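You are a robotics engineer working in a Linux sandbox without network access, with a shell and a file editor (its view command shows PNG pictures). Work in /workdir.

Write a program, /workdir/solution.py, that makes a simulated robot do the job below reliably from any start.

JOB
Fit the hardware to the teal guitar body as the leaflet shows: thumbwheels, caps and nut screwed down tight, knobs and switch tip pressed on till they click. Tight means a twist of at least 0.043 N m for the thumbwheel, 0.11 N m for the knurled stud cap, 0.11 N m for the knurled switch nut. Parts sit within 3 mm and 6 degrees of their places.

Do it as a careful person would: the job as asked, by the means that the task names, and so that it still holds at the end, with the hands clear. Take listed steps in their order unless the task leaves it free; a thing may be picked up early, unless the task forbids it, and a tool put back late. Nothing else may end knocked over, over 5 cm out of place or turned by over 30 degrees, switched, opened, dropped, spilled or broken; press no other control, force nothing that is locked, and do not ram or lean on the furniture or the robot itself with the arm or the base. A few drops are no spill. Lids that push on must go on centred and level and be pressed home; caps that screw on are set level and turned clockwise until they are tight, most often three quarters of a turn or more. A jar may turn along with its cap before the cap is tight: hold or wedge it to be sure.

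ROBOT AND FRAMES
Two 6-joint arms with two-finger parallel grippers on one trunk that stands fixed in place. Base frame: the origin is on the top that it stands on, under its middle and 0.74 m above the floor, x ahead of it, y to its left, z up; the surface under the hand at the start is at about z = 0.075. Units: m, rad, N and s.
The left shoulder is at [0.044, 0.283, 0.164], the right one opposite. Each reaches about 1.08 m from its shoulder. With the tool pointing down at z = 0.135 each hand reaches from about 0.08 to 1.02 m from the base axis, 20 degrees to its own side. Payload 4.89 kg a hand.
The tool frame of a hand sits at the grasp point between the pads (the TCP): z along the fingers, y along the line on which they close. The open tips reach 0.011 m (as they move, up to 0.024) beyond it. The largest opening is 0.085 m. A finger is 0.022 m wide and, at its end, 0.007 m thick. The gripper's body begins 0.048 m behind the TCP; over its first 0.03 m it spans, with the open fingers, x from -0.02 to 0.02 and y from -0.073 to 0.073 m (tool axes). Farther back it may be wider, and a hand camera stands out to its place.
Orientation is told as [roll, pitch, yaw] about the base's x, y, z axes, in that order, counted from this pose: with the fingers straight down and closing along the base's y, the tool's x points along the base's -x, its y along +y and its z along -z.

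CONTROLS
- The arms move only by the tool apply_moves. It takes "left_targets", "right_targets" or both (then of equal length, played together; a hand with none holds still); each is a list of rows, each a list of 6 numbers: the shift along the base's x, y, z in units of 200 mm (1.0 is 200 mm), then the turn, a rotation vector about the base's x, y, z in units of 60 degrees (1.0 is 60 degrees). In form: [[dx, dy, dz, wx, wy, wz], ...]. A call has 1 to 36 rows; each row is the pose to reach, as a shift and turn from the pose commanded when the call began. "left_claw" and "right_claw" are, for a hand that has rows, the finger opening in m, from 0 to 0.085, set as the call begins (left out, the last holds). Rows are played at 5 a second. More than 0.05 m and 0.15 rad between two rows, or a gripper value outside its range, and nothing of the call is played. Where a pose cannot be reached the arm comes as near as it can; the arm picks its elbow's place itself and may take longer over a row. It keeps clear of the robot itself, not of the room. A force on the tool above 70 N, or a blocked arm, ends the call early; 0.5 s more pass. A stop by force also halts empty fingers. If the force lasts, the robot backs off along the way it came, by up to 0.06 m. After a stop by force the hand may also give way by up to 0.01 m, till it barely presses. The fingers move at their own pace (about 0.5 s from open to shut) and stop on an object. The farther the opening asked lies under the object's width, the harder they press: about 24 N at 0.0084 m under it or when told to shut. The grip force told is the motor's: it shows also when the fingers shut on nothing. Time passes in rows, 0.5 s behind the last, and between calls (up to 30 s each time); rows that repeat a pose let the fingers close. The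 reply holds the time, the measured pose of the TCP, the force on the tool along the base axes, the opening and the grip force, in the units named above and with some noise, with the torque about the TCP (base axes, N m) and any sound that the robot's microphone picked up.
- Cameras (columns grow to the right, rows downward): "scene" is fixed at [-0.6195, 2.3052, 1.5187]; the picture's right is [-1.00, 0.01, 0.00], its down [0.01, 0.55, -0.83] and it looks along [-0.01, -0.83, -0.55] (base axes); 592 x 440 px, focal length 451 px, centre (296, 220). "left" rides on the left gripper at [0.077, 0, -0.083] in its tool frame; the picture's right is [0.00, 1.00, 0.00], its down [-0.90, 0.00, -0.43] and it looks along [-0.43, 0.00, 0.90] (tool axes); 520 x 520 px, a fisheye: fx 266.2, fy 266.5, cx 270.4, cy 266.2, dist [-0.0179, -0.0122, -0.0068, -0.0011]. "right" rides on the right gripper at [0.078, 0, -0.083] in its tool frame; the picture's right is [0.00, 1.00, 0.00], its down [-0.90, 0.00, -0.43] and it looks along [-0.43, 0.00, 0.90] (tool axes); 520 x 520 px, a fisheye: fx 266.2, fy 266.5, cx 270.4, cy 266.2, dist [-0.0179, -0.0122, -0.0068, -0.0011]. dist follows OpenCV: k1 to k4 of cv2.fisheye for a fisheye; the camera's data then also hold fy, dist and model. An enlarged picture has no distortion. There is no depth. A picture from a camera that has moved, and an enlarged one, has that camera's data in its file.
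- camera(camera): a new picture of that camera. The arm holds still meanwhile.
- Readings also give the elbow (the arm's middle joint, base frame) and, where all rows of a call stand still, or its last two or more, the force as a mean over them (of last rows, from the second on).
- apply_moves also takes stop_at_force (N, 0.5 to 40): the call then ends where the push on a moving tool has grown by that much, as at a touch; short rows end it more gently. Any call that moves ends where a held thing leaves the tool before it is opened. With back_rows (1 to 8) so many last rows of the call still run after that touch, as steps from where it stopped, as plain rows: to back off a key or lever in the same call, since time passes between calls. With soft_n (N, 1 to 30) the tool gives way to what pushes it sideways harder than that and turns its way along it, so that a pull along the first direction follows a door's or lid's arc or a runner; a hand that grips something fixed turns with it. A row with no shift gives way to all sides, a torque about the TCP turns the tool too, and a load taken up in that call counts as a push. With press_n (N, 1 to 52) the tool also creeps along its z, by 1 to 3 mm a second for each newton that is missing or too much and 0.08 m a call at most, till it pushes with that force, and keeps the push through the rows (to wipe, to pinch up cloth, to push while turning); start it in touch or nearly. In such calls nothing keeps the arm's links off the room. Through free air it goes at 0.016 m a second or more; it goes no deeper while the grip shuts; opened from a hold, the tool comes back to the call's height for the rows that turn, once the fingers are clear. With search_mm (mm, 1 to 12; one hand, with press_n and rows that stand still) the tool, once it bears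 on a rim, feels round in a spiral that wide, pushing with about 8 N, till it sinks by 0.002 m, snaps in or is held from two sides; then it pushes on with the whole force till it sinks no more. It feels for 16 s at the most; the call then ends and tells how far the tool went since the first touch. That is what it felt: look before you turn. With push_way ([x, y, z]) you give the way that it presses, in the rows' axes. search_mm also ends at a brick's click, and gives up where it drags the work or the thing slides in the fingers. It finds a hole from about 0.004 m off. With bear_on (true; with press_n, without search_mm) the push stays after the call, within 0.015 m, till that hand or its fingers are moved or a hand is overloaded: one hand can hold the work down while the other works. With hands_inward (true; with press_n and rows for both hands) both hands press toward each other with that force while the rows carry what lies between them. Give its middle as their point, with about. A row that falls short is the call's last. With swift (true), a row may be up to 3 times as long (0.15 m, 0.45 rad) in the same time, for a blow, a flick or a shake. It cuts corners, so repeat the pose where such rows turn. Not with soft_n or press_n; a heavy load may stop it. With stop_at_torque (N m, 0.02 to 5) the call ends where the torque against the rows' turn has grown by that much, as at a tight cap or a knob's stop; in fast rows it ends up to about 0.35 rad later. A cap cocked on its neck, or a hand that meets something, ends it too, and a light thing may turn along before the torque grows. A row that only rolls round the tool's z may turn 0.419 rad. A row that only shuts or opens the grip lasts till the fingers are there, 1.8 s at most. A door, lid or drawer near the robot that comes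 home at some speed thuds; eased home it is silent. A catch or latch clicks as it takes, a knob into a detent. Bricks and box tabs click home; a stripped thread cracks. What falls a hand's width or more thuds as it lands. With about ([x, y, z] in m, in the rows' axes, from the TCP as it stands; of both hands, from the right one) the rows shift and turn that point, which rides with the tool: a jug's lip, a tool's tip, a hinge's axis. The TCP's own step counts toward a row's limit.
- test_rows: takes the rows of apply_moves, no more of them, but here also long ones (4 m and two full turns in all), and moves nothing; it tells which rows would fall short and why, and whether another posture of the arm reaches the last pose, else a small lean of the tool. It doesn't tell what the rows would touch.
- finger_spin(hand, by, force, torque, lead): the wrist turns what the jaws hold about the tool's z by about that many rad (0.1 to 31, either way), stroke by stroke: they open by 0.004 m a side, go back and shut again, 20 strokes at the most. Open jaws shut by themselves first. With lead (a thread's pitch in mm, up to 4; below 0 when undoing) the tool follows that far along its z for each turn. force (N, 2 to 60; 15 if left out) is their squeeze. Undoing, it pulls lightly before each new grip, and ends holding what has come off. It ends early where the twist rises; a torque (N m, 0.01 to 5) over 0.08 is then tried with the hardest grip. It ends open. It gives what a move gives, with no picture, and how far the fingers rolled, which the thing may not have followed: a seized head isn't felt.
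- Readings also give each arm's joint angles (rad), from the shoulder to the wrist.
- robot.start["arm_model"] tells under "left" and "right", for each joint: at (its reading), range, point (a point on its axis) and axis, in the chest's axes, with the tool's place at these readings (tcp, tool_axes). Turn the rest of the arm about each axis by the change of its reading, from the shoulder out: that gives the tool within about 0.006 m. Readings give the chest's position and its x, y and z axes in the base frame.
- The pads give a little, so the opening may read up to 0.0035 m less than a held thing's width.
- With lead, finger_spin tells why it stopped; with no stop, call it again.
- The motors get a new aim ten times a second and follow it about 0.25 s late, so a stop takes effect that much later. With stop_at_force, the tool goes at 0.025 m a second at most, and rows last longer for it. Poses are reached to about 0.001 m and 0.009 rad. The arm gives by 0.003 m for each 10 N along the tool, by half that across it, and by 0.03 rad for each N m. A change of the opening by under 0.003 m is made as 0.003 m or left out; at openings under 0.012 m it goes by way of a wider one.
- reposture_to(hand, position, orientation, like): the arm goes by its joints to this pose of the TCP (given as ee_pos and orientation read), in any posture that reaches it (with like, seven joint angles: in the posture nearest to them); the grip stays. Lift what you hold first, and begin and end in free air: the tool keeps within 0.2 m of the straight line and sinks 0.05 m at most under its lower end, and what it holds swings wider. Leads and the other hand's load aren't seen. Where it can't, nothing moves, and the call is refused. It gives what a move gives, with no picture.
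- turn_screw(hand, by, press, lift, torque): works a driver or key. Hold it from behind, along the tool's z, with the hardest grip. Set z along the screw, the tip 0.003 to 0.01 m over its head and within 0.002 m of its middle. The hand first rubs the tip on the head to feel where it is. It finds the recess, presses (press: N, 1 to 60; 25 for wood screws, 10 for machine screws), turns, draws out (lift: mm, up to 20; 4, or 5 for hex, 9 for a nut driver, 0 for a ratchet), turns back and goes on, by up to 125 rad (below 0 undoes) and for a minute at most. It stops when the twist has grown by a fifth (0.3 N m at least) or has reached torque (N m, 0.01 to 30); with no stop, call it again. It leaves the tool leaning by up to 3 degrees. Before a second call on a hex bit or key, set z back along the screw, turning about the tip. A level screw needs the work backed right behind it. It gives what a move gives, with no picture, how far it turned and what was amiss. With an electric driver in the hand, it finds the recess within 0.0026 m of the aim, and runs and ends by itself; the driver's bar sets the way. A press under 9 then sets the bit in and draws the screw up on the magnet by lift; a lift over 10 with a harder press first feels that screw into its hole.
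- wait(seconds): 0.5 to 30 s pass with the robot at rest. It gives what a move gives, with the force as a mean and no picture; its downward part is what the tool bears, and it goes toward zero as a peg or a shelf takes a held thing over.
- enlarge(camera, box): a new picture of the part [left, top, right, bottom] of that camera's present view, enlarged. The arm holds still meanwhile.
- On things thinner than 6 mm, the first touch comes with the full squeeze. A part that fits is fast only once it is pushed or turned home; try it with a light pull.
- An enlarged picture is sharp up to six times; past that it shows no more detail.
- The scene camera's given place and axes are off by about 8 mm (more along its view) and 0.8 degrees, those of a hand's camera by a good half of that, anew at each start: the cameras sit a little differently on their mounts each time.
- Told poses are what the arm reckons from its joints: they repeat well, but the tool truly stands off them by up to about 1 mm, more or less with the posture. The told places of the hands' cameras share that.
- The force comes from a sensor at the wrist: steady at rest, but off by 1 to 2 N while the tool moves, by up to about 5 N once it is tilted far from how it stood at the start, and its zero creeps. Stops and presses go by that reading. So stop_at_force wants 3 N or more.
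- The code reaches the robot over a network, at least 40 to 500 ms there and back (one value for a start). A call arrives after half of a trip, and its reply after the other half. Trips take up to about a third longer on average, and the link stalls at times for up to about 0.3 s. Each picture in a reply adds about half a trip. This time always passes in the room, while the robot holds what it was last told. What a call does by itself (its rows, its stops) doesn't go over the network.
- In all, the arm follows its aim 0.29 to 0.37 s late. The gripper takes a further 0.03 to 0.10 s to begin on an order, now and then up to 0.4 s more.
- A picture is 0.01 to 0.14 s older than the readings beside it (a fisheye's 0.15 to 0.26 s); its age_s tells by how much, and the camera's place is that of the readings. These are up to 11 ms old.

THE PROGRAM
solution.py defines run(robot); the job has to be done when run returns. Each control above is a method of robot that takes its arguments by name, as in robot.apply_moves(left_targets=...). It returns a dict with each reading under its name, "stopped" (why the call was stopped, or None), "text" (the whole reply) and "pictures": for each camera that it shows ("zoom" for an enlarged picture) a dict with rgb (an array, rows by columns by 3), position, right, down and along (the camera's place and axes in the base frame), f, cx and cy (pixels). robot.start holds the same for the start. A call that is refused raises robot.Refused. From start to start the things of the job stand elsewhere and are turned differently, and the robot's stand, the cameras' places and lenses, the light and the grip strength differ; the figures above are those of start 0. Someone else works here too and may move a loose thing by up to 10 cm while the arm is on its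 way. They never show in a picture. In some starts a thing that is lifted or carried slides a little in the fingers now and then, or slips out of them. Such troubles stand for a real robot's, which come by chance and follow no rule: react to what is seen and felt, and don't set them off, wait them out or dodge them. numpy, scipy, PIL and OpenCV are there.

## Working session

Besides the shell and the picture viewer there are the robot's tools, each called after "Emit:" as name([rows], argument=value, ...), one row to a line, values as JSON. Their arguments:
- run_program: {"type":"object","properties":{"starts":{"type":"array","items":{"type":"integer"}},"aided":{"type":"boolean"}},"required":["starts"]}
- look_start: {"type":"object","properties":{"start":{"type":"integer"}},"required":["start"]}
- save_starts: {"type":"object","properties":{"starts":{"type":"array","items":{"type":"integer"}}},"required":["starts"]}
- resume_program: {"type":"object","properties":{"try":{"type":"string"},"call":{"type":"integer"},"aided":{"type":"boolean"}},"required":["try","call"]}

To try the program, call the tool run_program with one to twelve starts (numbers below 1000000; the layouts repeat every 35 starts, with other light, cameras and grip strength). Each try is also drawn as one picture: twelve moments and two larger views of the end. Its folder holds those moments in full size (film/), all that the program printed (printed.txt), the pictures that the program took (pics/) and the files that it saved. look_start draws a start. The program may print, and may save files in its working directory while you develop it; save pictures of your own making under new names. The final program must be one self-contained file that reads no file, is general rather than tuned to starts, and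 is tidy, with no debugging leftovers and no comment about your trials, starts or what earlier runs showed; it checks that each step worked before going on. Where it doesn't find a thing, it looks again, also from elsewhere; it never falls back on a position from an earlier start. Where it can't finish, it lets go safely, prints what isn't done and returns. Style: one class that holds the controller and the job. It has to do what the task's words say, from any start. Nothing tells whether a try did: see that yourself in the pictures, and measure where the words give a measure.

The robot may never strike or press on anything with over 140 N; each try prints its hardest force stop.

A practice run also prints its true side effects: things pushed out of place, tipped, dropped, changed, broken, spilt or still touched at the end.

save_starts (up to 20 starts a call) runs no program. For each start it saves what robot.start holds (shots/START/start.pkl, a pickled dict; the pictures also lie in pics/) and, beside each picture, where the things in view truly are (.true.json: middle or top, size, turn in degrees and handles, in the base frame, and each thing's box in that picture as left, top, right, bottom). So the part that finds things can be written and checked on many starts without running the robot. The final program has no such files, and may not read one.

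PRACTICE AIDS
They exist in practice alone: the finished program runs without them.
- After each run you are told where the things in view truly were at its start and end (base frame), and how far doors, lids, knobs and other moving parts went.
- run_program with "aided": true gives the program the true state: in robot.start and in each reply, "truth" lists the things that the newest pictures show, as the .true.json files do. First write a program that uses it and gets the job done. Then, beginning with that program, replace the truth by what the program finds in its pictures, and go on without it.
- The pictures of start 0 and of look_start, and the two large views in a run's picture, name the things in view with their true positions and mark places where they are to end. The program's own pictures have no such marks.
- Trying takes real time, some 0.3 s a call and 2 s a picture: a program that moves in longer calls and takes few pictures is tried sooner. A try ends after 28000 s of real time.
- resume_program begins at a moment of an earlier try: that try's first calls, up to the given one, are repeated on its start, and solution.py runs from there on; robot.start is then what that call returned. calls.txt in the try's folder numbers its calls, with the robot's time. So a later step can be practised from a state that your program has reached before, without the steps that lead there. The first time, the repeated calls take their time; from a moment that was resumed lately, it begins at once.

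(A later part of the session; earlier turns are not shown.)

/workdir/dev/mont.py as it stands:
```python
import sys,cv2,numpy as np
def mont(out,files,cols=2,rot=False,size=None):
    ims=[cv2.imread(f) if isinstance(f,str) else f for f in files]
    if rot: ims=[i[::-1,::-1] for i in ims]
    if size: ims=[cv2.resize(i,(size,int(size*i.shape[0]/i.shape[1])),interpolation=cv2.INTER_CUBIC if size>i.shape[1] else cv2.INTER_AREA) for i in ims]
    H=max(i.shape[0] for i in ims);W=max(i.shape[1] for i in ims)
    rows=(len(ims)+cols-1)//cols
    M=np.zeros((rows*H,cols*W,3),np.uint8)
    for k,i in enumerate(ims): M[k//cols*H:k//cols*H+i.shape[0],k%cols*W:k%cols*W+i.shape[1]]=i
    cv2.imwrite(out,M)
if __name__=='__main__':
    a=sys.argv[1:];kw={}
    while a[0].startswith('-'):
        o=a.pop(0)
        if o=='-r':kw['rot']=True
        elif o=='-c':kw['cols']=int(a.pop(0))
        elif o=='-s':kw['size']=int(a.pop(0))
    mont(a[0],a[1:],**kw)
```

```bash
cd /workdir && cat src/30_vision.py && cat dev/devbase.py && cat dev/build.sh dev/ed.py dev/t1.py && ls runs
```

```text
# ------------------------------------------------------------------------------------ vision
# A view is an enlarged picture with its pinhole data and its camera's pose in the base frame.

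def project(view, points):
    local = carry(inverse(view.pose), points)
    return local[..., :2] / np.maximum(local[..., 2:], 1e-4) * view.f + view.centre


def sample(image, pixels):
    pixels = pixels.astype(np.float32)
    return cv2.remap(image, pixels[..., 0], pixels[..., 1], cv2.INTER_LINEAR, borderMode=cv2.BORDER_REPLICATE)


def in_picture(view, pixels):
    """Which pixels lie in the picture and are not covered by the gripper."""
    inside = ((pixels > 3) & (pixels < np.array(view.clear.shape[::-1]) - 4)).all(axis=-1)
    spots = np.where(inside[..., None], pixels, 0).astype(int)
    return inside & view.clear[spots[..., 1], spots[..., 0]]


def cover(view, points):
    """Marks what a convex solid hides in a view."""
    covered = np.zeros(view.clear.shape, np.uint8)
    cv2.fillConvexPoly(covered, cv2.convexHull(project(view, points).clip(-2e4, 2e4).astype(np.int32)), 1)
    view.clear &= covered == 0


def trace(view, pose, edges):
    """Pixels and picture normals of a model's samples."""
    pixels = project(view, carry(pose, edges[:, :3]))
    along = project(view, carry(pose, edges[:, :3] + 1e-4 * edges[:, 3:])) - pixels
    along /= np.linalg.norm(along, axis=1, keepdims=True) + 1e-12
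    return pixels, along[:, ::-1] * [-1, 1]


def nearest_edges(view, pixels, normals, reach):
    """For each sample, the offset along its normal of the likeliest edge, and its contrast."""
    steps = np.arange(-reach - 1.5, reach + 1.6, 0.5)
    probes = pixels[:, None] + steps[:, None] * normals[:, None]
    along = (normals[:, ::-1] * [-1, 1])[:, None]
    profile = sum(sample(view.image, probes + k * along) for k in (-1.5, 0, 1.5)) / 3
    slope = np.linalg.norm(profile[:, 2:] - profile[:, :-2], axis=2)
    before, here, after = slope[:, :-2], slope[:, 1:-1], slope[:, 2:]
    peaks = np.where((here >= before) & (here >= after), here, 0)
    steps = steps[2:-2]
    best = (peaks / (peaks + 8) * np.exp(-(steps / reach) ** 2)).argmax(axis=1)
    at = np.arange(len(best)), best
    bend = np.minimum(before[at] - 2 * here[at] + after[at], -1e-6)
    return steps[best] + 0.25 * np.clip((before[at] - after[at]) / bend, -2, 2), peaks[at]


def magnification(view, pose):
    """Pixels to the metre at a pose."""
    return view.f / carry(inverse(view.pose), pose[:3, 3])[2]


def refine(views, model, pose, slack, reaches=(1.5, 1.0, 0.7, 0.5, 0.45)):
    """Moves a model onto the pictures' edges.

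    slack: how far the pose may be off along (mm) and about (rad) its own axes; reaches: the search
    width of each round, in mm. Returns the pose and the share of samples that lie on an edge.
    """
    slack, change = np.array(slack, float), np.zeros(6)

    def moved(amount):
        return pose @ frame(amount[:3] * slack[:3] * MM, turn(*amount[3:] * slack[3:]))

    for reach in reaches:
        now, found = moved(change), []
        for view in views:
            edges = model(carry(inverse(now), view.pose[:3, 3]))
            pixels, normals = trace(view, now, edges)
            seen = in_picture(view, pixels)
            if seen.sum() < 4:
                continue
            edges, pixels, normals = edges[seen], pixels[seen], normals[seen]
            per_mm = MM * magnification(view, now @ frame(edges[:, :3].mean(axis=0)))
            width = max(2.0, reach * per_mm)
            offsets, contrast = nearest_edges(view, pixels, normals, width)
            shifts = [project(view, carry(moved(change + 1e-3 * axis), edges[:, :3])) - pixels for axis in np.eye(6)]
            limits = max(0.8, width / 3), max(1.0, 0.25 * per_mm, 0.55 * reach * per_mm)
            found.append(np.column_stack([np.einsum("kni,ni->nk", shifts, normals) * 1e3, offsets, contrast,
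                                          np.tile(limits, (len(edges), 1))]))
        if not found:
            return pose, 0.0
        rows, (offsets, contrast, scale, tolerance) = np.vstack(found)[:, :6], np.vstack(found)[:, 6:].T
        trust = np.where(contrast > 3, contrast / (contrast + 8), 0)
        shift = np.zeros(6)
        for power in (1, 1, 1, 2, 2, 2):
            weight = trust / (1 + ((offsets - rows @ shift) / scale) ** 2) ** power / scale ** 2
            shift = np.linalg.solve(rows.T @ (rows * weight[:, None]) + np.eye(6), rows.T @ (weight * offsets) - change)
        change += shift
        hits = (np.abs(offsets - rows @ shift) < tolerance) & (contrast > 3)
    return moved(change), float(hits.mean())


def best_fit(views, model, poses, *options):
    """Refines each of the poses and returns the one that fits best, with its share."""
    return max((refine(views, model, pose, *options) for pose in poses), key=lambda fit: fit[1])


def edge_field(image, softness):
    """Edge directions as complex numbers of doubled angle, of length near 1 on clear edges."""
    gx, gy = (cv2.Sobel(image, cv2.CV_32F, dx, 1 - dx) / 8 for dx in (1, 0))
    xx, yy, xy = (gx * gx).sum(axis=2), (gy * gy).sum(axis=2), (gx * gy).sum(axis=2)
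    return ((xx - yy + 2j * xy) / (xx + yy + softness ** 2)).astype(np.complex64)


def shifted_onto_edges(view, model, pose, reach):
    """The pose, shifted across the picture by about reach metres at most, that lays a model best on edges."""
    edges = model(carry(inverse(pose), view.pose[:3, 3]))
    scale = magnification(view, pose @ frame(edges[:, :3].mean(axis=0)))
    reach = int(reach * scale) + 1
    pixels, normals = trace(view, pose, edges)
    field = np.pad(edge_field(view.image, 6) * view.clear, 2 * reach + 1)
    height, width = view.clear.shape
    score = np.zeros((2 * reach + 1, 2 * reach + 1))
    for (u, v), (nx, ny) in zip(np.round(pixels).astype(int), normals):
        if -reach <= u < width + reach and -reach <= v < height + reach:
            patch = field[v + reach + 1:v + 3 * reach + 2, u + reach + 1:u + 3 * reach + 2]
            score += (patch * (nx - 1j * ny) ** 2).real
    row, column = np.unravel_index(cv2.GaussianBlur(score, (0, 0), 1.0).argmax(), score.shape)
    return frame(view.pose[:3, :2] @ (np.array([column, row]) - reach) / scale) @ pose


def slid_onto_edges(view, model, pose, reach):
    """As shifted_onto_edges, but the pose keeps its height."""
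    shifted = shifted_onto_edges(view, model, pose, reach)
    ray = shifted[:3, 3] - view.pose[:3, 3]
    return frame(ray * (pose[2, 3] - shifted[2, 3]) / ray[2]) @ shifted


def top_view(view, level, low, high, cell):
    """The picture as a map of a level plane, rows along y, with where it shows the plane."""
    x, y = np.meshgrid(np.arange(low[0], high[0], cell), np.arange(low[1], high[1], cell))
    points = np.dstack([x, y, np.full_like(x, level)])
    pixels = project(view, points)
    shrink = cell * view.f / np.linalg.norm(points.mean(axis=(0, 1)) - view.pose[:3, 3])
    image = cv2.GaussianBlur(view.image, (0, 0), shrink / 2.5) if shrink > 2 else view.image
    return sample(image, pixels), in_picture(view, pixels)


def footprint(view, level):
    """The corners, low and high, of the part of a level plane that a view shows."""
    corners = np.array([(u, v) for u in (0, view.clear.shape[1]) for v in (0, view.clear.shape[0])])
    rays = np.column_stack([(corners - view.centre) / view.f, np.ones(4)]) @ view.pose[:3, :3].T
    spots = view.pose[:2, 3] + rays[:, :2] * (view.pose[2, 3] - level) / np.maximum(-rays[:, 2:], 0.7)
    return spots.min(axis=0), spots.max(axis=0)


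def matches(view, edges, ground, yaws, cell, count):
    """The best places for a flat model that stands on the ground level, as (score, pose)."""
    level = ground + edges[:, 2].mean()
    low, high = footprint(view, level)
    image, shown = top_view(view, level, low, high, cell)
    field = edge_field(image, 5) * (cv2.erode(shown.astype(np.uint8), np.ones((3, 3))) > 0)
    field = cv2.GaussianBlur(field.view(np.float32).reshape(*shown.shape, 2), (0, 0), 0.7).view(np.complex64)[..., 0]
    radius = int(np.abs(edges[:, :2]).max() / cell) + 2
    size = [fft.next_fast_len(length + radius) for length in shown.shape]
    spectrum = fft.fft2(field, size)
    best, best_yaw = np.full(shown.shape, -1.0), np.zeros(shown.shape)
    for yaw in yaws:
        spots = (edges[:, 0] + 1j * edges[:, 1]) * np.exp(1j * yaw) / cell
        stencil = np.zeros(size, np.complex64)
        np.add.at(stencil, (np.round(spots.imag).astype(int), np.round(spots.real).astype(int)),
                  -((edges[:, 3] + 1j * edges[:, 4]) * np.exp(1j * yaw)) ** 2 / len(edges))
        score = fft.ifft2(spectrum * fft.fft2(stencil).conj()).real[:shown.shape[0], :shown.shape[1]]
        best_yaw[score > best] = yaw
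        best = np.maximum(best, score)
    found = []
    for _ in range(count):
        row, column = np.unravel_index(best.argmax(), best.shape)
        found.append((best[row, column], flat(low[0] + column * cell, low[1] + row * cell, ground,
                                              best_yaw[row, column])))
        cv2.circle(best, (int(column), int(row)), int(12 * MM / cell), -1, -1)
    return found


def colours(view, pose, points):
    """The red, green and blue at these points of a thing."""
    return sample(view.image, project(view, carry(pose, points[:, :3]))[None])[0]


def has_its_colour(view, shape, pose):
    """Whether a match has the colours that tell its part from others of a like outline."""
    eye, height = carry(inverse(pose), view.pose[:3, 3]), shape.height / MM
    if shape.name in ("silver pickup", "black pickup"):
        poles = colours(view, pose, box((-9, 9), range(-25, 26, 10), (25.3,)) * MM)
        casing = colours(view, pose, box((0,), range(-25, 26, 5), (25,)) * MM)
        return (np.median(poles[:, 2]) > np.median(casing[:, 2])) == (shape.name == "black pickup")
    if shape.name in ("gold knob", "black knob"):
        top, flank, ground = (colours(view, pose, patch) for patch in (
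            arc(0, 0, 16, 9.5, 24), near_rim(9, 12.2, eye, 12, 0.9), arc(0, 0, 16, 18, 24)))
        if max(np.median(patch @ (1, 0, -1)) for patch in (top, flank)) > 50:
            return shape.name == "gold knob"
        warmth = [patch @ (1, 0, -1) / (patch @ (1, 0, 1) + 1) for patch in (top, ground)]
        return shape.name == "black knob" and np.percentile(abs(warmth[0] - warmth[1]), 60) > 0.075
    if shape.name == "switch tip":
        patches = arc(0, 0, 0.85 * height, 3.8, 12), near_rim(0.5 * height, 4, eye, 8, 0.9)
        return any(red - blue > max(70, 0.42 * red) and (green < 0.72 * red or red > 245)
                   for red, green, blue in (np.median(colours(view, pose, patch), axis=0) for patch in patches))
    return True


def candidates(view, shape, ground):
    """The things of this shape that seem to stand on a level, best first."""
    yaws = [0.0] if shape.round else np.radians(np.arange(0, 180, 10 if shape.length < 0.04 else 4))
    return [Record(shape=shape, pose=pose, score=score)
            for score, pose in matches(view, shape.plan, ground, yaws, (0.7 if shape.length < 0.04 else 1) * MM, 8)
            if score > shape.least and has_its_colour(view, shape, pose)]


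def close_fit(view, shape, pose):
    """The pose near this one in which a shape fits a close view best, and how well it fits."""
    yaws = [0] if shape.round else range(0, 360, 20) if shape.rest == "lying" else range(-6, 7, 2)
    poses = [slid_onto_edges(view, shape.edges, pose @ flat(0, 0, 0, np.radians(yaw)), 7 * MM) for yaw in yaws]
    pose, quality = best_fit([view], shape.edges, poses, level_slack(shape, 2), (1.5, 1.0, 0.7, 0.7))
    return pose, quality * has_its_colour(view, shape, pose)


def distinct(things, wanted):
    """The likeliest of these things that do not overlap, as many of each name as are wanted."""
    chosen, wanted = [], Counter(wanted)
    for thing in sorted(things, key=lambda t: (-min(int(t.shape.length / 0.02), 2), t.shape.least - t.score)):
        taken = (plot(other.pose, other.shape) for other in chosen)
        if wanted[thing.shape.name] > 0 and all(outside(each, spot(thing.pose)) > 0.4 * thing.shape.width
                                                for each in taken):
            chosen.append(thing)
            wanted[thing.shape.name] -= 1
    return chosen


def shelf_front(views, beyond):
    """The x of the long straight edges, on the bench and at the shelf's top, that lie beyond the body."""
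    profile = 0
    for view in views:
        for level in (0, SHELF_TOP):
            image, shown = top_view(view, level, (beyond, -0.5), (beyond + 0.3, 0.7), MM)
            profile = profile + (edge_field(image, 5).real * cv2.erode(shown.astype(np.uint8), None)).sum(axis=0)
    return beyond + cv2.GaussianBlur(profile[None], (0, 0), 1.5).argmax() * MM


def kit_corner(views, shelf, right_of):
    """The near left corner of the bluish mat under the amplifier kit, or None where there is none."""
    low, cell, total, count = np.array([0.17, right_of - 0.5]), 4 * MM, 0, 0
    for view in views:
        image, shown = top_view(view, 0, low, (shelf, right_of), cell)
        total, count = total + shown * (image[..., 2] + 1) / (image[..., 0] + 1), count + shown
    blueness = total / np.maximum(count, 1)
    blue = (blueness > 1.4 * np.percentile(blueness[count > 0], 25)).astype(np.uint8)
    _, labels, blobs, _ = cv2.connectedComponentsWithStats(cv2.morphologyEx(blue, cv2.MORPH_OPEN, np.ones((2, 2))))
    wide = blobs[:, cv2.CC_STAT_WIDTH] * cell > 0.1
    rows, columns = np.nonzero(wide[labels] & (labels > 0))
    if len(rows) == 0:
        return None
    edge = np.median([rows[columns == column].max() for column in np.unique(columns)])
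    return low + cell * np.array([columns[rows <= edge].min(), edge])


import pickle, time, base64, traceback
np.set_printoptions(precision=2,suppress=True,linewidth=200)
_log=open('log.txt','w')
def log(*a): print(*a,file=_log,flush=True)
def mm(p): return np.round(np.array(p)*1000,1)
def ps(P): return '%s r%s'%(mm(P[:3,3]),np.round(np.degrees(Rotation.from_matrix(P[:3,:3]).as_euler('xyz')),1))
def st(s): return '%s y%.2f t%.2f'%(mm(s[:3]),s[3],s[4])
_print=print
def print(*a,**k):
    if 'file' in k: return _print(*a,**k)
    log('>>>',*a); _print(*a)
class Spy:
    def __init__(s,r): s.r=r; s.last=None; s.calls=0; s.tests=0; s.start=r.start; s.Refused=r.Refused; s.fails=[]
    def __getattr__(s,k):
        f=getattr(s.r,k)
        def g(**kw):
            s.calls+=1; s.last=f(**kw)
            if k=='test_rows':
                s.tests+=1
                if 'every row' not in s.last['text']: s.fails.append(s.last['text'][:260])
            return s.last
        return g
_best=best_fit; Q=[]
def best_fit(*a):
    r=_best(*a); Q.append(r); return r
class Dev(GuitarFitter):
    tag=''; count=0; saved=None; skip=()
    def __init__(self,robot):
        spy=Spy(robot)
        if self.saved:
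            d=pickle.loads(base64.b64decode(self.saved)); spy.start=dict(robot.start,pictures=d['lens'],arm_model={h:dict(point=[[d['base'][h].real,d['base'][h].imag]]) for h in HANDS})
        super().__init__(spy)
        if self.saved:
            for k in ('mount','aim','body','shelf','kit','board','working'): setattr(self,k,d[k])
            self.loose=[Record(shape=SHAPES[k],pose=p,score=s) for k,p,s in d['loose']]
            for s,(a,b) in zip(self.steps,d['steps']): s.on,s.done=a,b
            spy.calls=d['calls']
    def snap(self,name):
        d={k:getattr(self,k) for k in ('mount','aim','body','shelf','kit','board','working','base')}
        d.update(lens={h:{k:v for k,v in l.items() if k!='rgb'} for h,l in self.lens.items()},loose=[((t.shape.name,t.shape.rest),t.pose,t.score) for t in self.loose],steps=[(s.on,s.done) for s in self.steps],calls=self.robot.calls)
        pickle.dump(d,open('snap_%s.pkl'%name,'wb'))
    def get_ready(self):
        if not self.saved: super().get_ready()
    def enlarge(self,hand,box):
        v=super().enlarge(hand,box); Dev.count+=1; v.n=Dev.count
        d=dict(v.__dict__); d['image']=np.round(v.image).astype(np.uint8); d['hand']=hand; d['gap']=self.gap(hand); d['tag']=self.tag; d['truth']=self.robot.last.get('truth'); d['clear']=np.packbits(v.clear)
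        d['body']=self.body; d['held']=self.load.held if self.load else None
        pickle.dump(d,open('v%03d.pkl'%Dev.count,'wb')); return v
    def say(self,hand,what=''):
        s=self.state
        extra=[l for l in s['text'].split('\n') if l and not l.startswith(('head pan','left_','right_','time','chest','left joints','right joints'))]
        log('   ',what,'c%d t%.0f'%(self.robot.calls,s['time']),mm(s[hand+'_ee_pos']),np.array(s[hand+'_orientation']).round(3).tolist(),'F',s[hand+'_wrist_force'],'Tz',s[hand+'_ft_torque'][2],'gap %.1f'%(self.gap(hand)*1000),'g%.0f'%s[hand+'_grasp_force'],'|',' '.join(extra).replace('the force on the tool changed by as much as was asked; the commanded pose now lies on the row\'s line, as far along as the tool got','force')[:400])
    def play(self,hand,stances,claw=None,**o):
        try: super().play(hand,stances,claw,**o)
        finally:
            t=self.state['text']
            if o or claw==0 or self.state['stopped'] or 'heard' in t or 'out of reach' in t: self.say(hand,'%s%s goal %s'%(o or '',' shut' if claw==0 else '',mm(stances[-1][:3])))
    def lose_load(self):
        self.say(self.load.hand,'LOST'); super().lose_load()
    def spin(self,hand,*a):
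        r=super().spin(hand,*a); self.say(hand,'spin %.1f tq %.3f f%d'%(a[0],a[2],a[3])); return r
    def calibrate(self,hand):
        self.tag='cal'; q=super().calibrate(hand); log('cal',hand,'%.2f'%q); return q
    def scan(self,hand,y):
        self.tag='scan'; return super().scan(hand,y)
    def go(self,hand,options,but=None):
        n=self.robot.tests; self.robot.fails=[]; t0=time.process_time(); o=super().go(hand,options,but)
        if len(options)>1 or not o: log('  go',hand,st(o.stances[-1])+' gap %.0f room %.1f'%(o.gap*1000,1000*self.room(hand,o.stances,o.gap,self.obstacles(but)).min()) if o else 'NONE','tests',self.robot.tests-n,'cpu %.1f'%(time.process_time()-t0),self.robot.fails[:1] or '')
        return o
    def find_body(self,views):
        r=super().find_body(views); log('body',r,ps(Q[-1][0]),'q%.2f'%Q[-1][1]); return r
    def take_stock(self,views,thorough):
        super().take_stock(views,thorough); log('stock v%d shelf'%Dev.count,self.shelf,'kit',self.kit,'board',None if self.board is None else mm(self.board[:2,3]))
        log('   ','; '.join('%s%s %s %.2f'%(t.shape.name,'' if t.shape.rest=='upright' else '/'+t.shape.rest,mm(t.pose[:3,3]).astype(int),t.score) for t in self.loose))
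    def sight(self,hand,thing):
        self.tag='sight '+thing.shape.name; b=thing.pose; del Q[:]; r=super().sight(hand,thing); log('  sight v%d'%Dev.count,thing.shape.name,thing.shape.rest,r,ps(thing.pose),'d',mm((thing.pose-b)[:2,3]),'q',['%.2f'%q[1] for q in Q]); return r
    def locate(self,hand,step):
        self.tag='site '+step.name; b=self.site(step); del Q[:]; n=Dev.count+1
        try: super().locate(hand,step)
        finally: log('  site v%d'%n,ps(self.site(step)),'d',mm((self.site(step)-b)[:2,3]),'coarse',mm((Q[0][0]-b)[:2,3]),'q%.2f'%Q[0][1])
    def measure_load(self,*a):
        self.tag='held '+self.load.shape.name; h,q=super().measure_load(*a); d=inverse(self.load.held)@h; log('  held v%d'%Dev.count,mm(h[:3,3]),'d',ps(d),'q%.2f'%q); return h,q
    def gauge(self,hand,step,force=4):
        r=super().gauge(hand,step,force); log('  gauge %s %dN'%(step.name,force),'foot %.1f%s'%(r*1000,'c' if self.clicked else '')); return r
    def recentre(self,hand,step,foot):
        self.tag='recentre '+step.name; b=self.body; del Q[:]; super().recentre(hand,step,foot); log('  recentre v%d'%Dev.count,mm((self.body-b)[:2,3]),'q%.2f'%Q[-1][1])
    def put_down(self):
        log('  put_down'); super().put_down()
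    def carry_out(self,step):
        k=self.steps.index(step)
        if k in self.skip: return
        self.snap('%02d'%k if not step.done else 'f%02d'%k); log('== STEP',k,step.name,'call',self.robot.calls,'t%.0f'%self.state['time']); super().carry_out(step)
def run(robot):
    try: Dev(robot).run()
    except Exception: log(traceback.format_exc()); raise
#!/bin/bash
# build.sh [experiment] : joins src/*.py (and the dev wrapper + experiment) into solution.py
cd /workdir
cat src/*.py > dev/sol.py
if [ -n "$1" ]; then cat dev/sol.py dev/devbase.py "$1" > solution.py; else cp dev/sol.py solution.py; fi
python3 -m py_compile solution.py
def sub(f,a,b):
    f='/workdir/'+f; t=open(f).read(); assert t.count(a)==1,(f,t.count(a),a); open(f,'w').write(t.replace(a,b))
def span(f,a,b,new):
    f='/workdir/'+f; t=open(f).read(); i=t.index(a); j=t.index(b,i+1) if b else len(t); open(f,'w').write(t[:i]+new+t[j:])
G,P,V,C,F,J=['src/'+n for n in ('10_geometry.py','20_parts.py','30_vision.py','50_control.py','60_find.py','70_job.py')]
from vw import *
import time
class R: pass
def mk():
    s=pickle.load(open('/workdir/shots/0/start.pkl','rb')); r=R(); r.start=s; return GuitarFitter(r)
if __name__=='__main__':
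  for s in (1,2,3,4,5,6,7,8,9,11,14,16):
    run=f'/workdir/runs/012_start{s}'; V=views(run)[6:]; T=pickle.load(open(run+'/all.pkl','rb'))
    g=mk(); t0=time.time(); ok=g.find_body(V)
    if not ok: print(s,'no body'); continue
    g.shelf=shelf_front(V,g.outline().real.max()-.01); g.kit=kit_corner(V,g.shelf,g.outline().imag.min()-.02); g.take_stock(V,False)
    o=[]
    for t in g.loose:
        m=[u for u in T if abs(complex(*u['centre'][:2])-spot(t.pose))<.005 and all(w in u['name'] for w in t.shape.name.split())]
        o.append('%s%s%.2f'%(''.join(w[0] for w in t.shape.name.split()),'' if m else '!',t.score))
    print(s,(g.body[:2,3]*1000).round(),'shelf %.3f'%(g.shelf-g.body[0,3]),'kit',(g.kit-g.body[:2,3]).round(3) if g.kit is not None else None,len(g.loose),' '.join(o),'%.0fs'%(time.time()-t0))
def snap(run,k):
    d=pickle.load(open(glob.glob('/workdir/runs/'+run)[0]+'/snap_%02d.pkl'%k,'rb')); g=mk()
    for a in ('mount','aim','body','shelf','kit','board','working'): setattr(g,a,d[a])
    g.loose=[Record(shape=SHAPES[a],pose=p,score=s) for a,p,s in d['loose']]
    for s,(a,b) in zip(g.steps,d['steps']): s.on,s.done=a,b
    return g
002_start1
003_start0
004_start0
006_start0
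007_start0
007_start35
008_start0
008_start35
009_start0
010_start0
011_start0
012_start1
012_start11
012_start14
012_start16
012_start2
012_start3
012_start4
012_start5
012_start6
012_start7
012_start8
012_start9
013_start0
014_start0
014_start1
014_start14
014_start7
015_start7
016_start7
017_start0
017_start16
017_start2
017_start3
018_start1
018_start14
018_start4
018_start7
019_start15
019_start5
019_start7
019_start8
020_start1
020_start15
020_start5
020_start7
021_start15
021_start16
021_start5
021_start7
```

```bash
cd /workdir; cat dev/lg.py; cat dev/vw.py; cat dev/t8.py
```

```text
import sys,re,glob
run=glob.glob('/workdir/runs/'+sys.argv[1])[0]; ks=sys.argv[2].split(',') if len(sys.argv)>2 else None
t=open(run+'/log.txt').read()
for b in re.split(r'\n(?=== STEP)',t):
    m=re.match(r'== STEP (\d+)',b)
    if ks and not (m and m.group(1) in ks): continue
    for l in b.split('\n'):
        if l.startswith('    ') and ';' in l and ' c' not in l[:60] and '|' not in l:
            if len(sys.argv)>3: print('   ',[x for x in l.split(';') if sys.argv[3] in x])
            continue
        l=re.sub(r'\s+',' ',l).replace("{'stop_at_force': ",'{').replace('stopped in row','STOP').replace(' hand): force',')').replace('stopped: the twist at the wrist rose to the torque asked for','TIGHT').replace('fingers rolled','rolled').replace('[ ','[').replace(' ]',']').replace(' r[0. 0. 0.]','').replace('-0. ','0 ').replace('0. ','0 ')
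        l=re.sub(r' r\[-?0 -?0 -?0\.\]','',l); l=re.sub(r' \[-?\d\.\d+, -?\d\.\d+, -?\d\.\d+\] F',' F',l); l=re.sub(r'shelf 0.*','',l); l=re.sub(r' cpu [\d.]+','',l); l=re.sub(r' Tz \S+','',l)
        print(l[:210])
import sys,glob,pickle,os; sys.path.insert(0,'/workdir/dev')
from sol import *
from mont import mont
np.set_printoptions(precision=2,suppress=True,linewidth=200)
def last(k=1): return sorted(glob.glob('/workdir/runs/*'))[-k]
def lv(run,n):
    if not os.path.isdir(run): run=glob.glob('/workdir/runs/'+run+'*')[0]
    d=pickle.load(open(f'{run}/v{n:03d}.pkl','rb')); d['image']=d['image'].astype(np.float32)
    d['clear']=np.unpackbits(d['clear'])[:520*520].reshape(520,520).astype(bool); return Record(**d)
def views(run):
    if not os.path.isdir(run): run=glob.glob('/workdir/runs/'+run+'*')[0]
    return [lv(run,int(f[-7:-4])) for f in sorted(glob.glob(run+'/v[0-9][0-9][0-9].pkl'))]
def show(v,items=(),size=520,text=None,flip=True):
    k=size/520; im=cv2.resize(v.image[:,:,::-1].astype(np.uint8),(size,size),interpolation=cv2.INTER_CUBIC if k>1 else cv2.INTER_AREA)
    for it in items:
        pose,model=it[:2]; col=it[2] if len(it)>2 else (0,0,255)
        e=model(carry(inverse(pose),v.pose[:3,3])) if callable(model) else model
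        for u in project(v,carry(pose,e[:,:3])):
            if np.abs(u).max()<2000: cv2.circle(im,tuple(int(round(((a+.5)*k-.5)*16)) for a in u),18,col,-1,cv2.LINE_AA,4)
    im=(im[::-1,::-1] if flip else im).copy()
    cv2.putText(im,text if text is not None else f'{getattr(v,"n","")} {getattr(v,"tag","")}',(4,16),0,0.5,(0,255,255),1,cv2.LINE_AA)
    return im
def out(ims,cols=4,name='m'): mont(f'/workdir/pics/{name}.png',ims,cols=cols)
def ortho(v,pose,z,half,ppm=8,grid=5):
    n=int(2*half*ppm); a=(np.arange(n)-(n-1)/2)/ppm
    X,Y=np.meshgrid(a,-a); P=np.stack([X,Y,np.full_like(X,z)],-1)*MM
    im=sample(v.image,project(v,carry(pose,P)))[:,:,::-1].astype(np.uint8).copy()
    if grid:
        for g in np.arange(-(half//grid)*grid,half+1,grid):
            for h in np.arange(-(half//grid)*grid,half+1,grid):
                cv2.circle(im,(int(round(g*ppm+(n-1)/2)),int(round(h*ppm+(n-1)/2))),2 if g==0 or h==0 else 1,(0,0,255),-1)
    return im
def mosaic(V,z=0,ppm=.6,x=(0.02,.72),y=(-.56,.82)):
    xs=np.arange(x[1],x[0],-MM/ppm); ys=np.arange(y[1],y[0],-MM/ppm); Y,X=np.meshgrid(ys,xs); P=np.stack([X,Y,np.full_like(X,z)],-1)
    im=np.zeros(X.shape+(3,),np.float32); best=np.full(X.shape,1e9)
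    for v in V:
        px=project(v,P); d=np.where(in_picture(v,px),np.hypot(X-v.pose[0,3],Y-v.pose[1,3]),1e9); m=d<best
        im[m]=sample(v.image,px)[m]; best=np.minimum(best,d)
    return im[:,:,::-1].astype(np.uint8).copy(),(lambda p:(int((y[1]-p[1])*1000*ppm),int((x[1]-p[0])*1000*ppm)))
from sv import *
import time,sys
only=sys.argv[1] if len(sys.argv)>1 else ''
for name,s,V in surveys():
    if only not in name: continue
    g=mk(); t0=time.time(); ok=g.find_body(V)
    if not ok: print(s,'no body'); continue
    g.shelf=shelf_front(V,g.outline().real.max()-.01); g.kit=kit_corner(V,g.shelf,g.outline().imag.min()-.02); g.take_stock(V,len(sys.argv)>2)
    o=[]
    for t in sorted(g.loose,key=lambda t:t.shape.name):
        m=[u for u in truth(s) if abs(u[1]-spot(t.pose))<.005 and u[0]==t.shape.name]
        o.append('%s%s%.0f'%(''.join(w[0] for w in t.shape.name.split()),'' if m else '!',100*t.score))
    print(name[:3],s,len(V),'sh %.3f'%(g.shelf-g.body[0,3]),'kit %.3f %.3f'%tuple(g.kit-g.body[:2,3]) if g.kit is not None else None,len(g.loose),' '.join(o),'%.0fs'%(time.time()-t0))
```

```bash
cd /workdir && ls runs/021_start5 | head -30; ls runs/021_start5/film; python3 dev/lg.py 021_start5 2 tailpiece | head -60; cat runs/021_start5/printed.txt
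```

```text
calls.txt
film
film.png
log.txt
pics
printed.txt
snap_00.pkl
snap_01.pkl
snap_02.pkl
solution.py
v001.pkl
v002.pkl
v003.pkl
v004.pkl
v005.pkl
v006.pkl
v007.pkl
v008.pkl
v009.pkl
v010.pkl
v011.pkl
v012.pkl
v013.pkl
v014.pkl
v015.pkl
v016.pkl
v017.pkl
v018.pkl
v019.pkl
v020.pkl
00_0s.png
01_48s.png
02_110s.png
03_275s.png
04_456s.png
05_843s.png
06_1403s.png
07_1728s.png
08_2125s.png
09_2644s.png
10_3248s.png
11_3790s.png
== STEP 2 tailpiece call 217 t754
 go left [83.1 231.5 29.4] y-1.15 t0.30 gap 30 room 30.0 tests 2 
 sight v38 tailpiece upright True [80.8 235.6 0.] r[0 0 25.2] d [-0.2 -0.9] q ['0.98']
 {5} goal [83.1 230.7 29.4] c228 t774 [83.1 230.1 29.2] F [0.4, 0.5, 0.8] gap 29.2 g0 | 
 shut goal [83.1 230.7 29.4] c229 t776 [83.1 230.1 29.2] F [0.8, 0.5, 0.3] gap 0.0 g33 | 
stock v40 
    []
>>> Trying again: the fingers did not get round the tailpiece.
body True [399.2 15.1 42.7] r[0 0 -89.8] q0.84
stock v50 
    []
body True [398.4 15.4 42.3] r[0 -0.1 -89.7] q0.83
stock v60 
    []
body True [399.4 14.8 42.1] r[0 -0.2 -89.9] q0.86
stock v70 
    [' tailpiece [ 322 -362    0] 0.46']
 go right [322.4 -362.9 27.2] y-1.22 t0.00 gap 30 room 8.5 tests 1 
 sight v71 tailpiece upright False [322.4 -362.9 0.] r[0 0 20.] d [0 0.] q ['0.38']
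stock v73 
    []
>>> Trying again: the tailpiece is not where it was seen.
body True [399.2 14.9 42.5] r[0 0 -89.9] q0.79
stock v83 
    []
body True [398.2 15.5 42.] r[0.1 -0.2 -89.8] q0.83
stock v93 
    []
body True [399.3 14.5 42.1] r[0 -0.1 -89.9] q0.83
stock v103 
    [' tailpiece [ 322 -361    0] 0.47']
 go right [322. -361.6 27.2] y-1.15 t0.00 gap 30 room 9.2 tests 1 
 sight v104 tailpiece upright False [322. -361.6 0.] r[0 0 24.] d [0 0.] q ['0.36']
stock v106 
    []
>>> Trying again: the tailpiece is not where it was seen.
body True [399.1 15.3 42.2] r[-0.1 0 -89.9] q0.75
stock v116 
    []
body True [398.2 15.7 41.9] r[0.1 -0.1 -89.8] q0.81
stock v126 
    []
body True [399.4 14.4 41.8] r[0 -0.1 -90.] q0.79
stock v136 
    [' tailpiece [ 322 -362    0] 0.46']
 go right [322.2 -362.6 27.2] y-1.15 t0.00 gap 30 room 8.6 tests 1 
 sight v137 tailpiece upright False [322.2 -362.6 0.] r[0 0 24.] d [0 0.] q ['0.41']
stock v139 
    []
>>> Trying again: the tailpiece is not where it was seen.
body True [399.3 14.8 42.9] r[-0.1 0 -89.9] q0.82
stock v149 
    []
body True [398.6 15.1 42.3] r[0 -0.2 -89.8] q0.81
stock v159 
    []
body True [399.5 14.6 42.] r[0 -0.1 -89.8] q0.80
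stock v169 
    [' tailpiece [ 320 -361    0] 0.46']
 go right [320.8 -361.7 27.2] y-1.22 t0.00 gap 25 room 9.8 tests 1 
Trying again: the fingers did not get round the tailpiece.
Trying again: the tailpiece is not where it was seen.
Trying again: the tailpiece is not where it was seen.
Trying again: the tailpiece is not where it was seen.
Trying again: the tailpiece is not where it was seen.
Trying again: the tailpiece is not where it was seen.
Trying again: the tailpiece is not where it was seen.
Trying again: the tailpiece is not where it was seen.
Trying again: the tailpiece is not where it was seen.
Trying again: the tailpiece is not where it was seen.
Trying again: the tailpiece is not where it was seen.
Trying again: the tailpiece is not where it was seen.
Stopping: the tailpiece could not be fitted.
Not done: tailpiece, saddle bridge, stud cap, stud cap, silver pickup, black pickup, pickup ring, pickup ring, switch plate, switch nut, switch tip, gold knob, gold knob, black knob, black knob.
```

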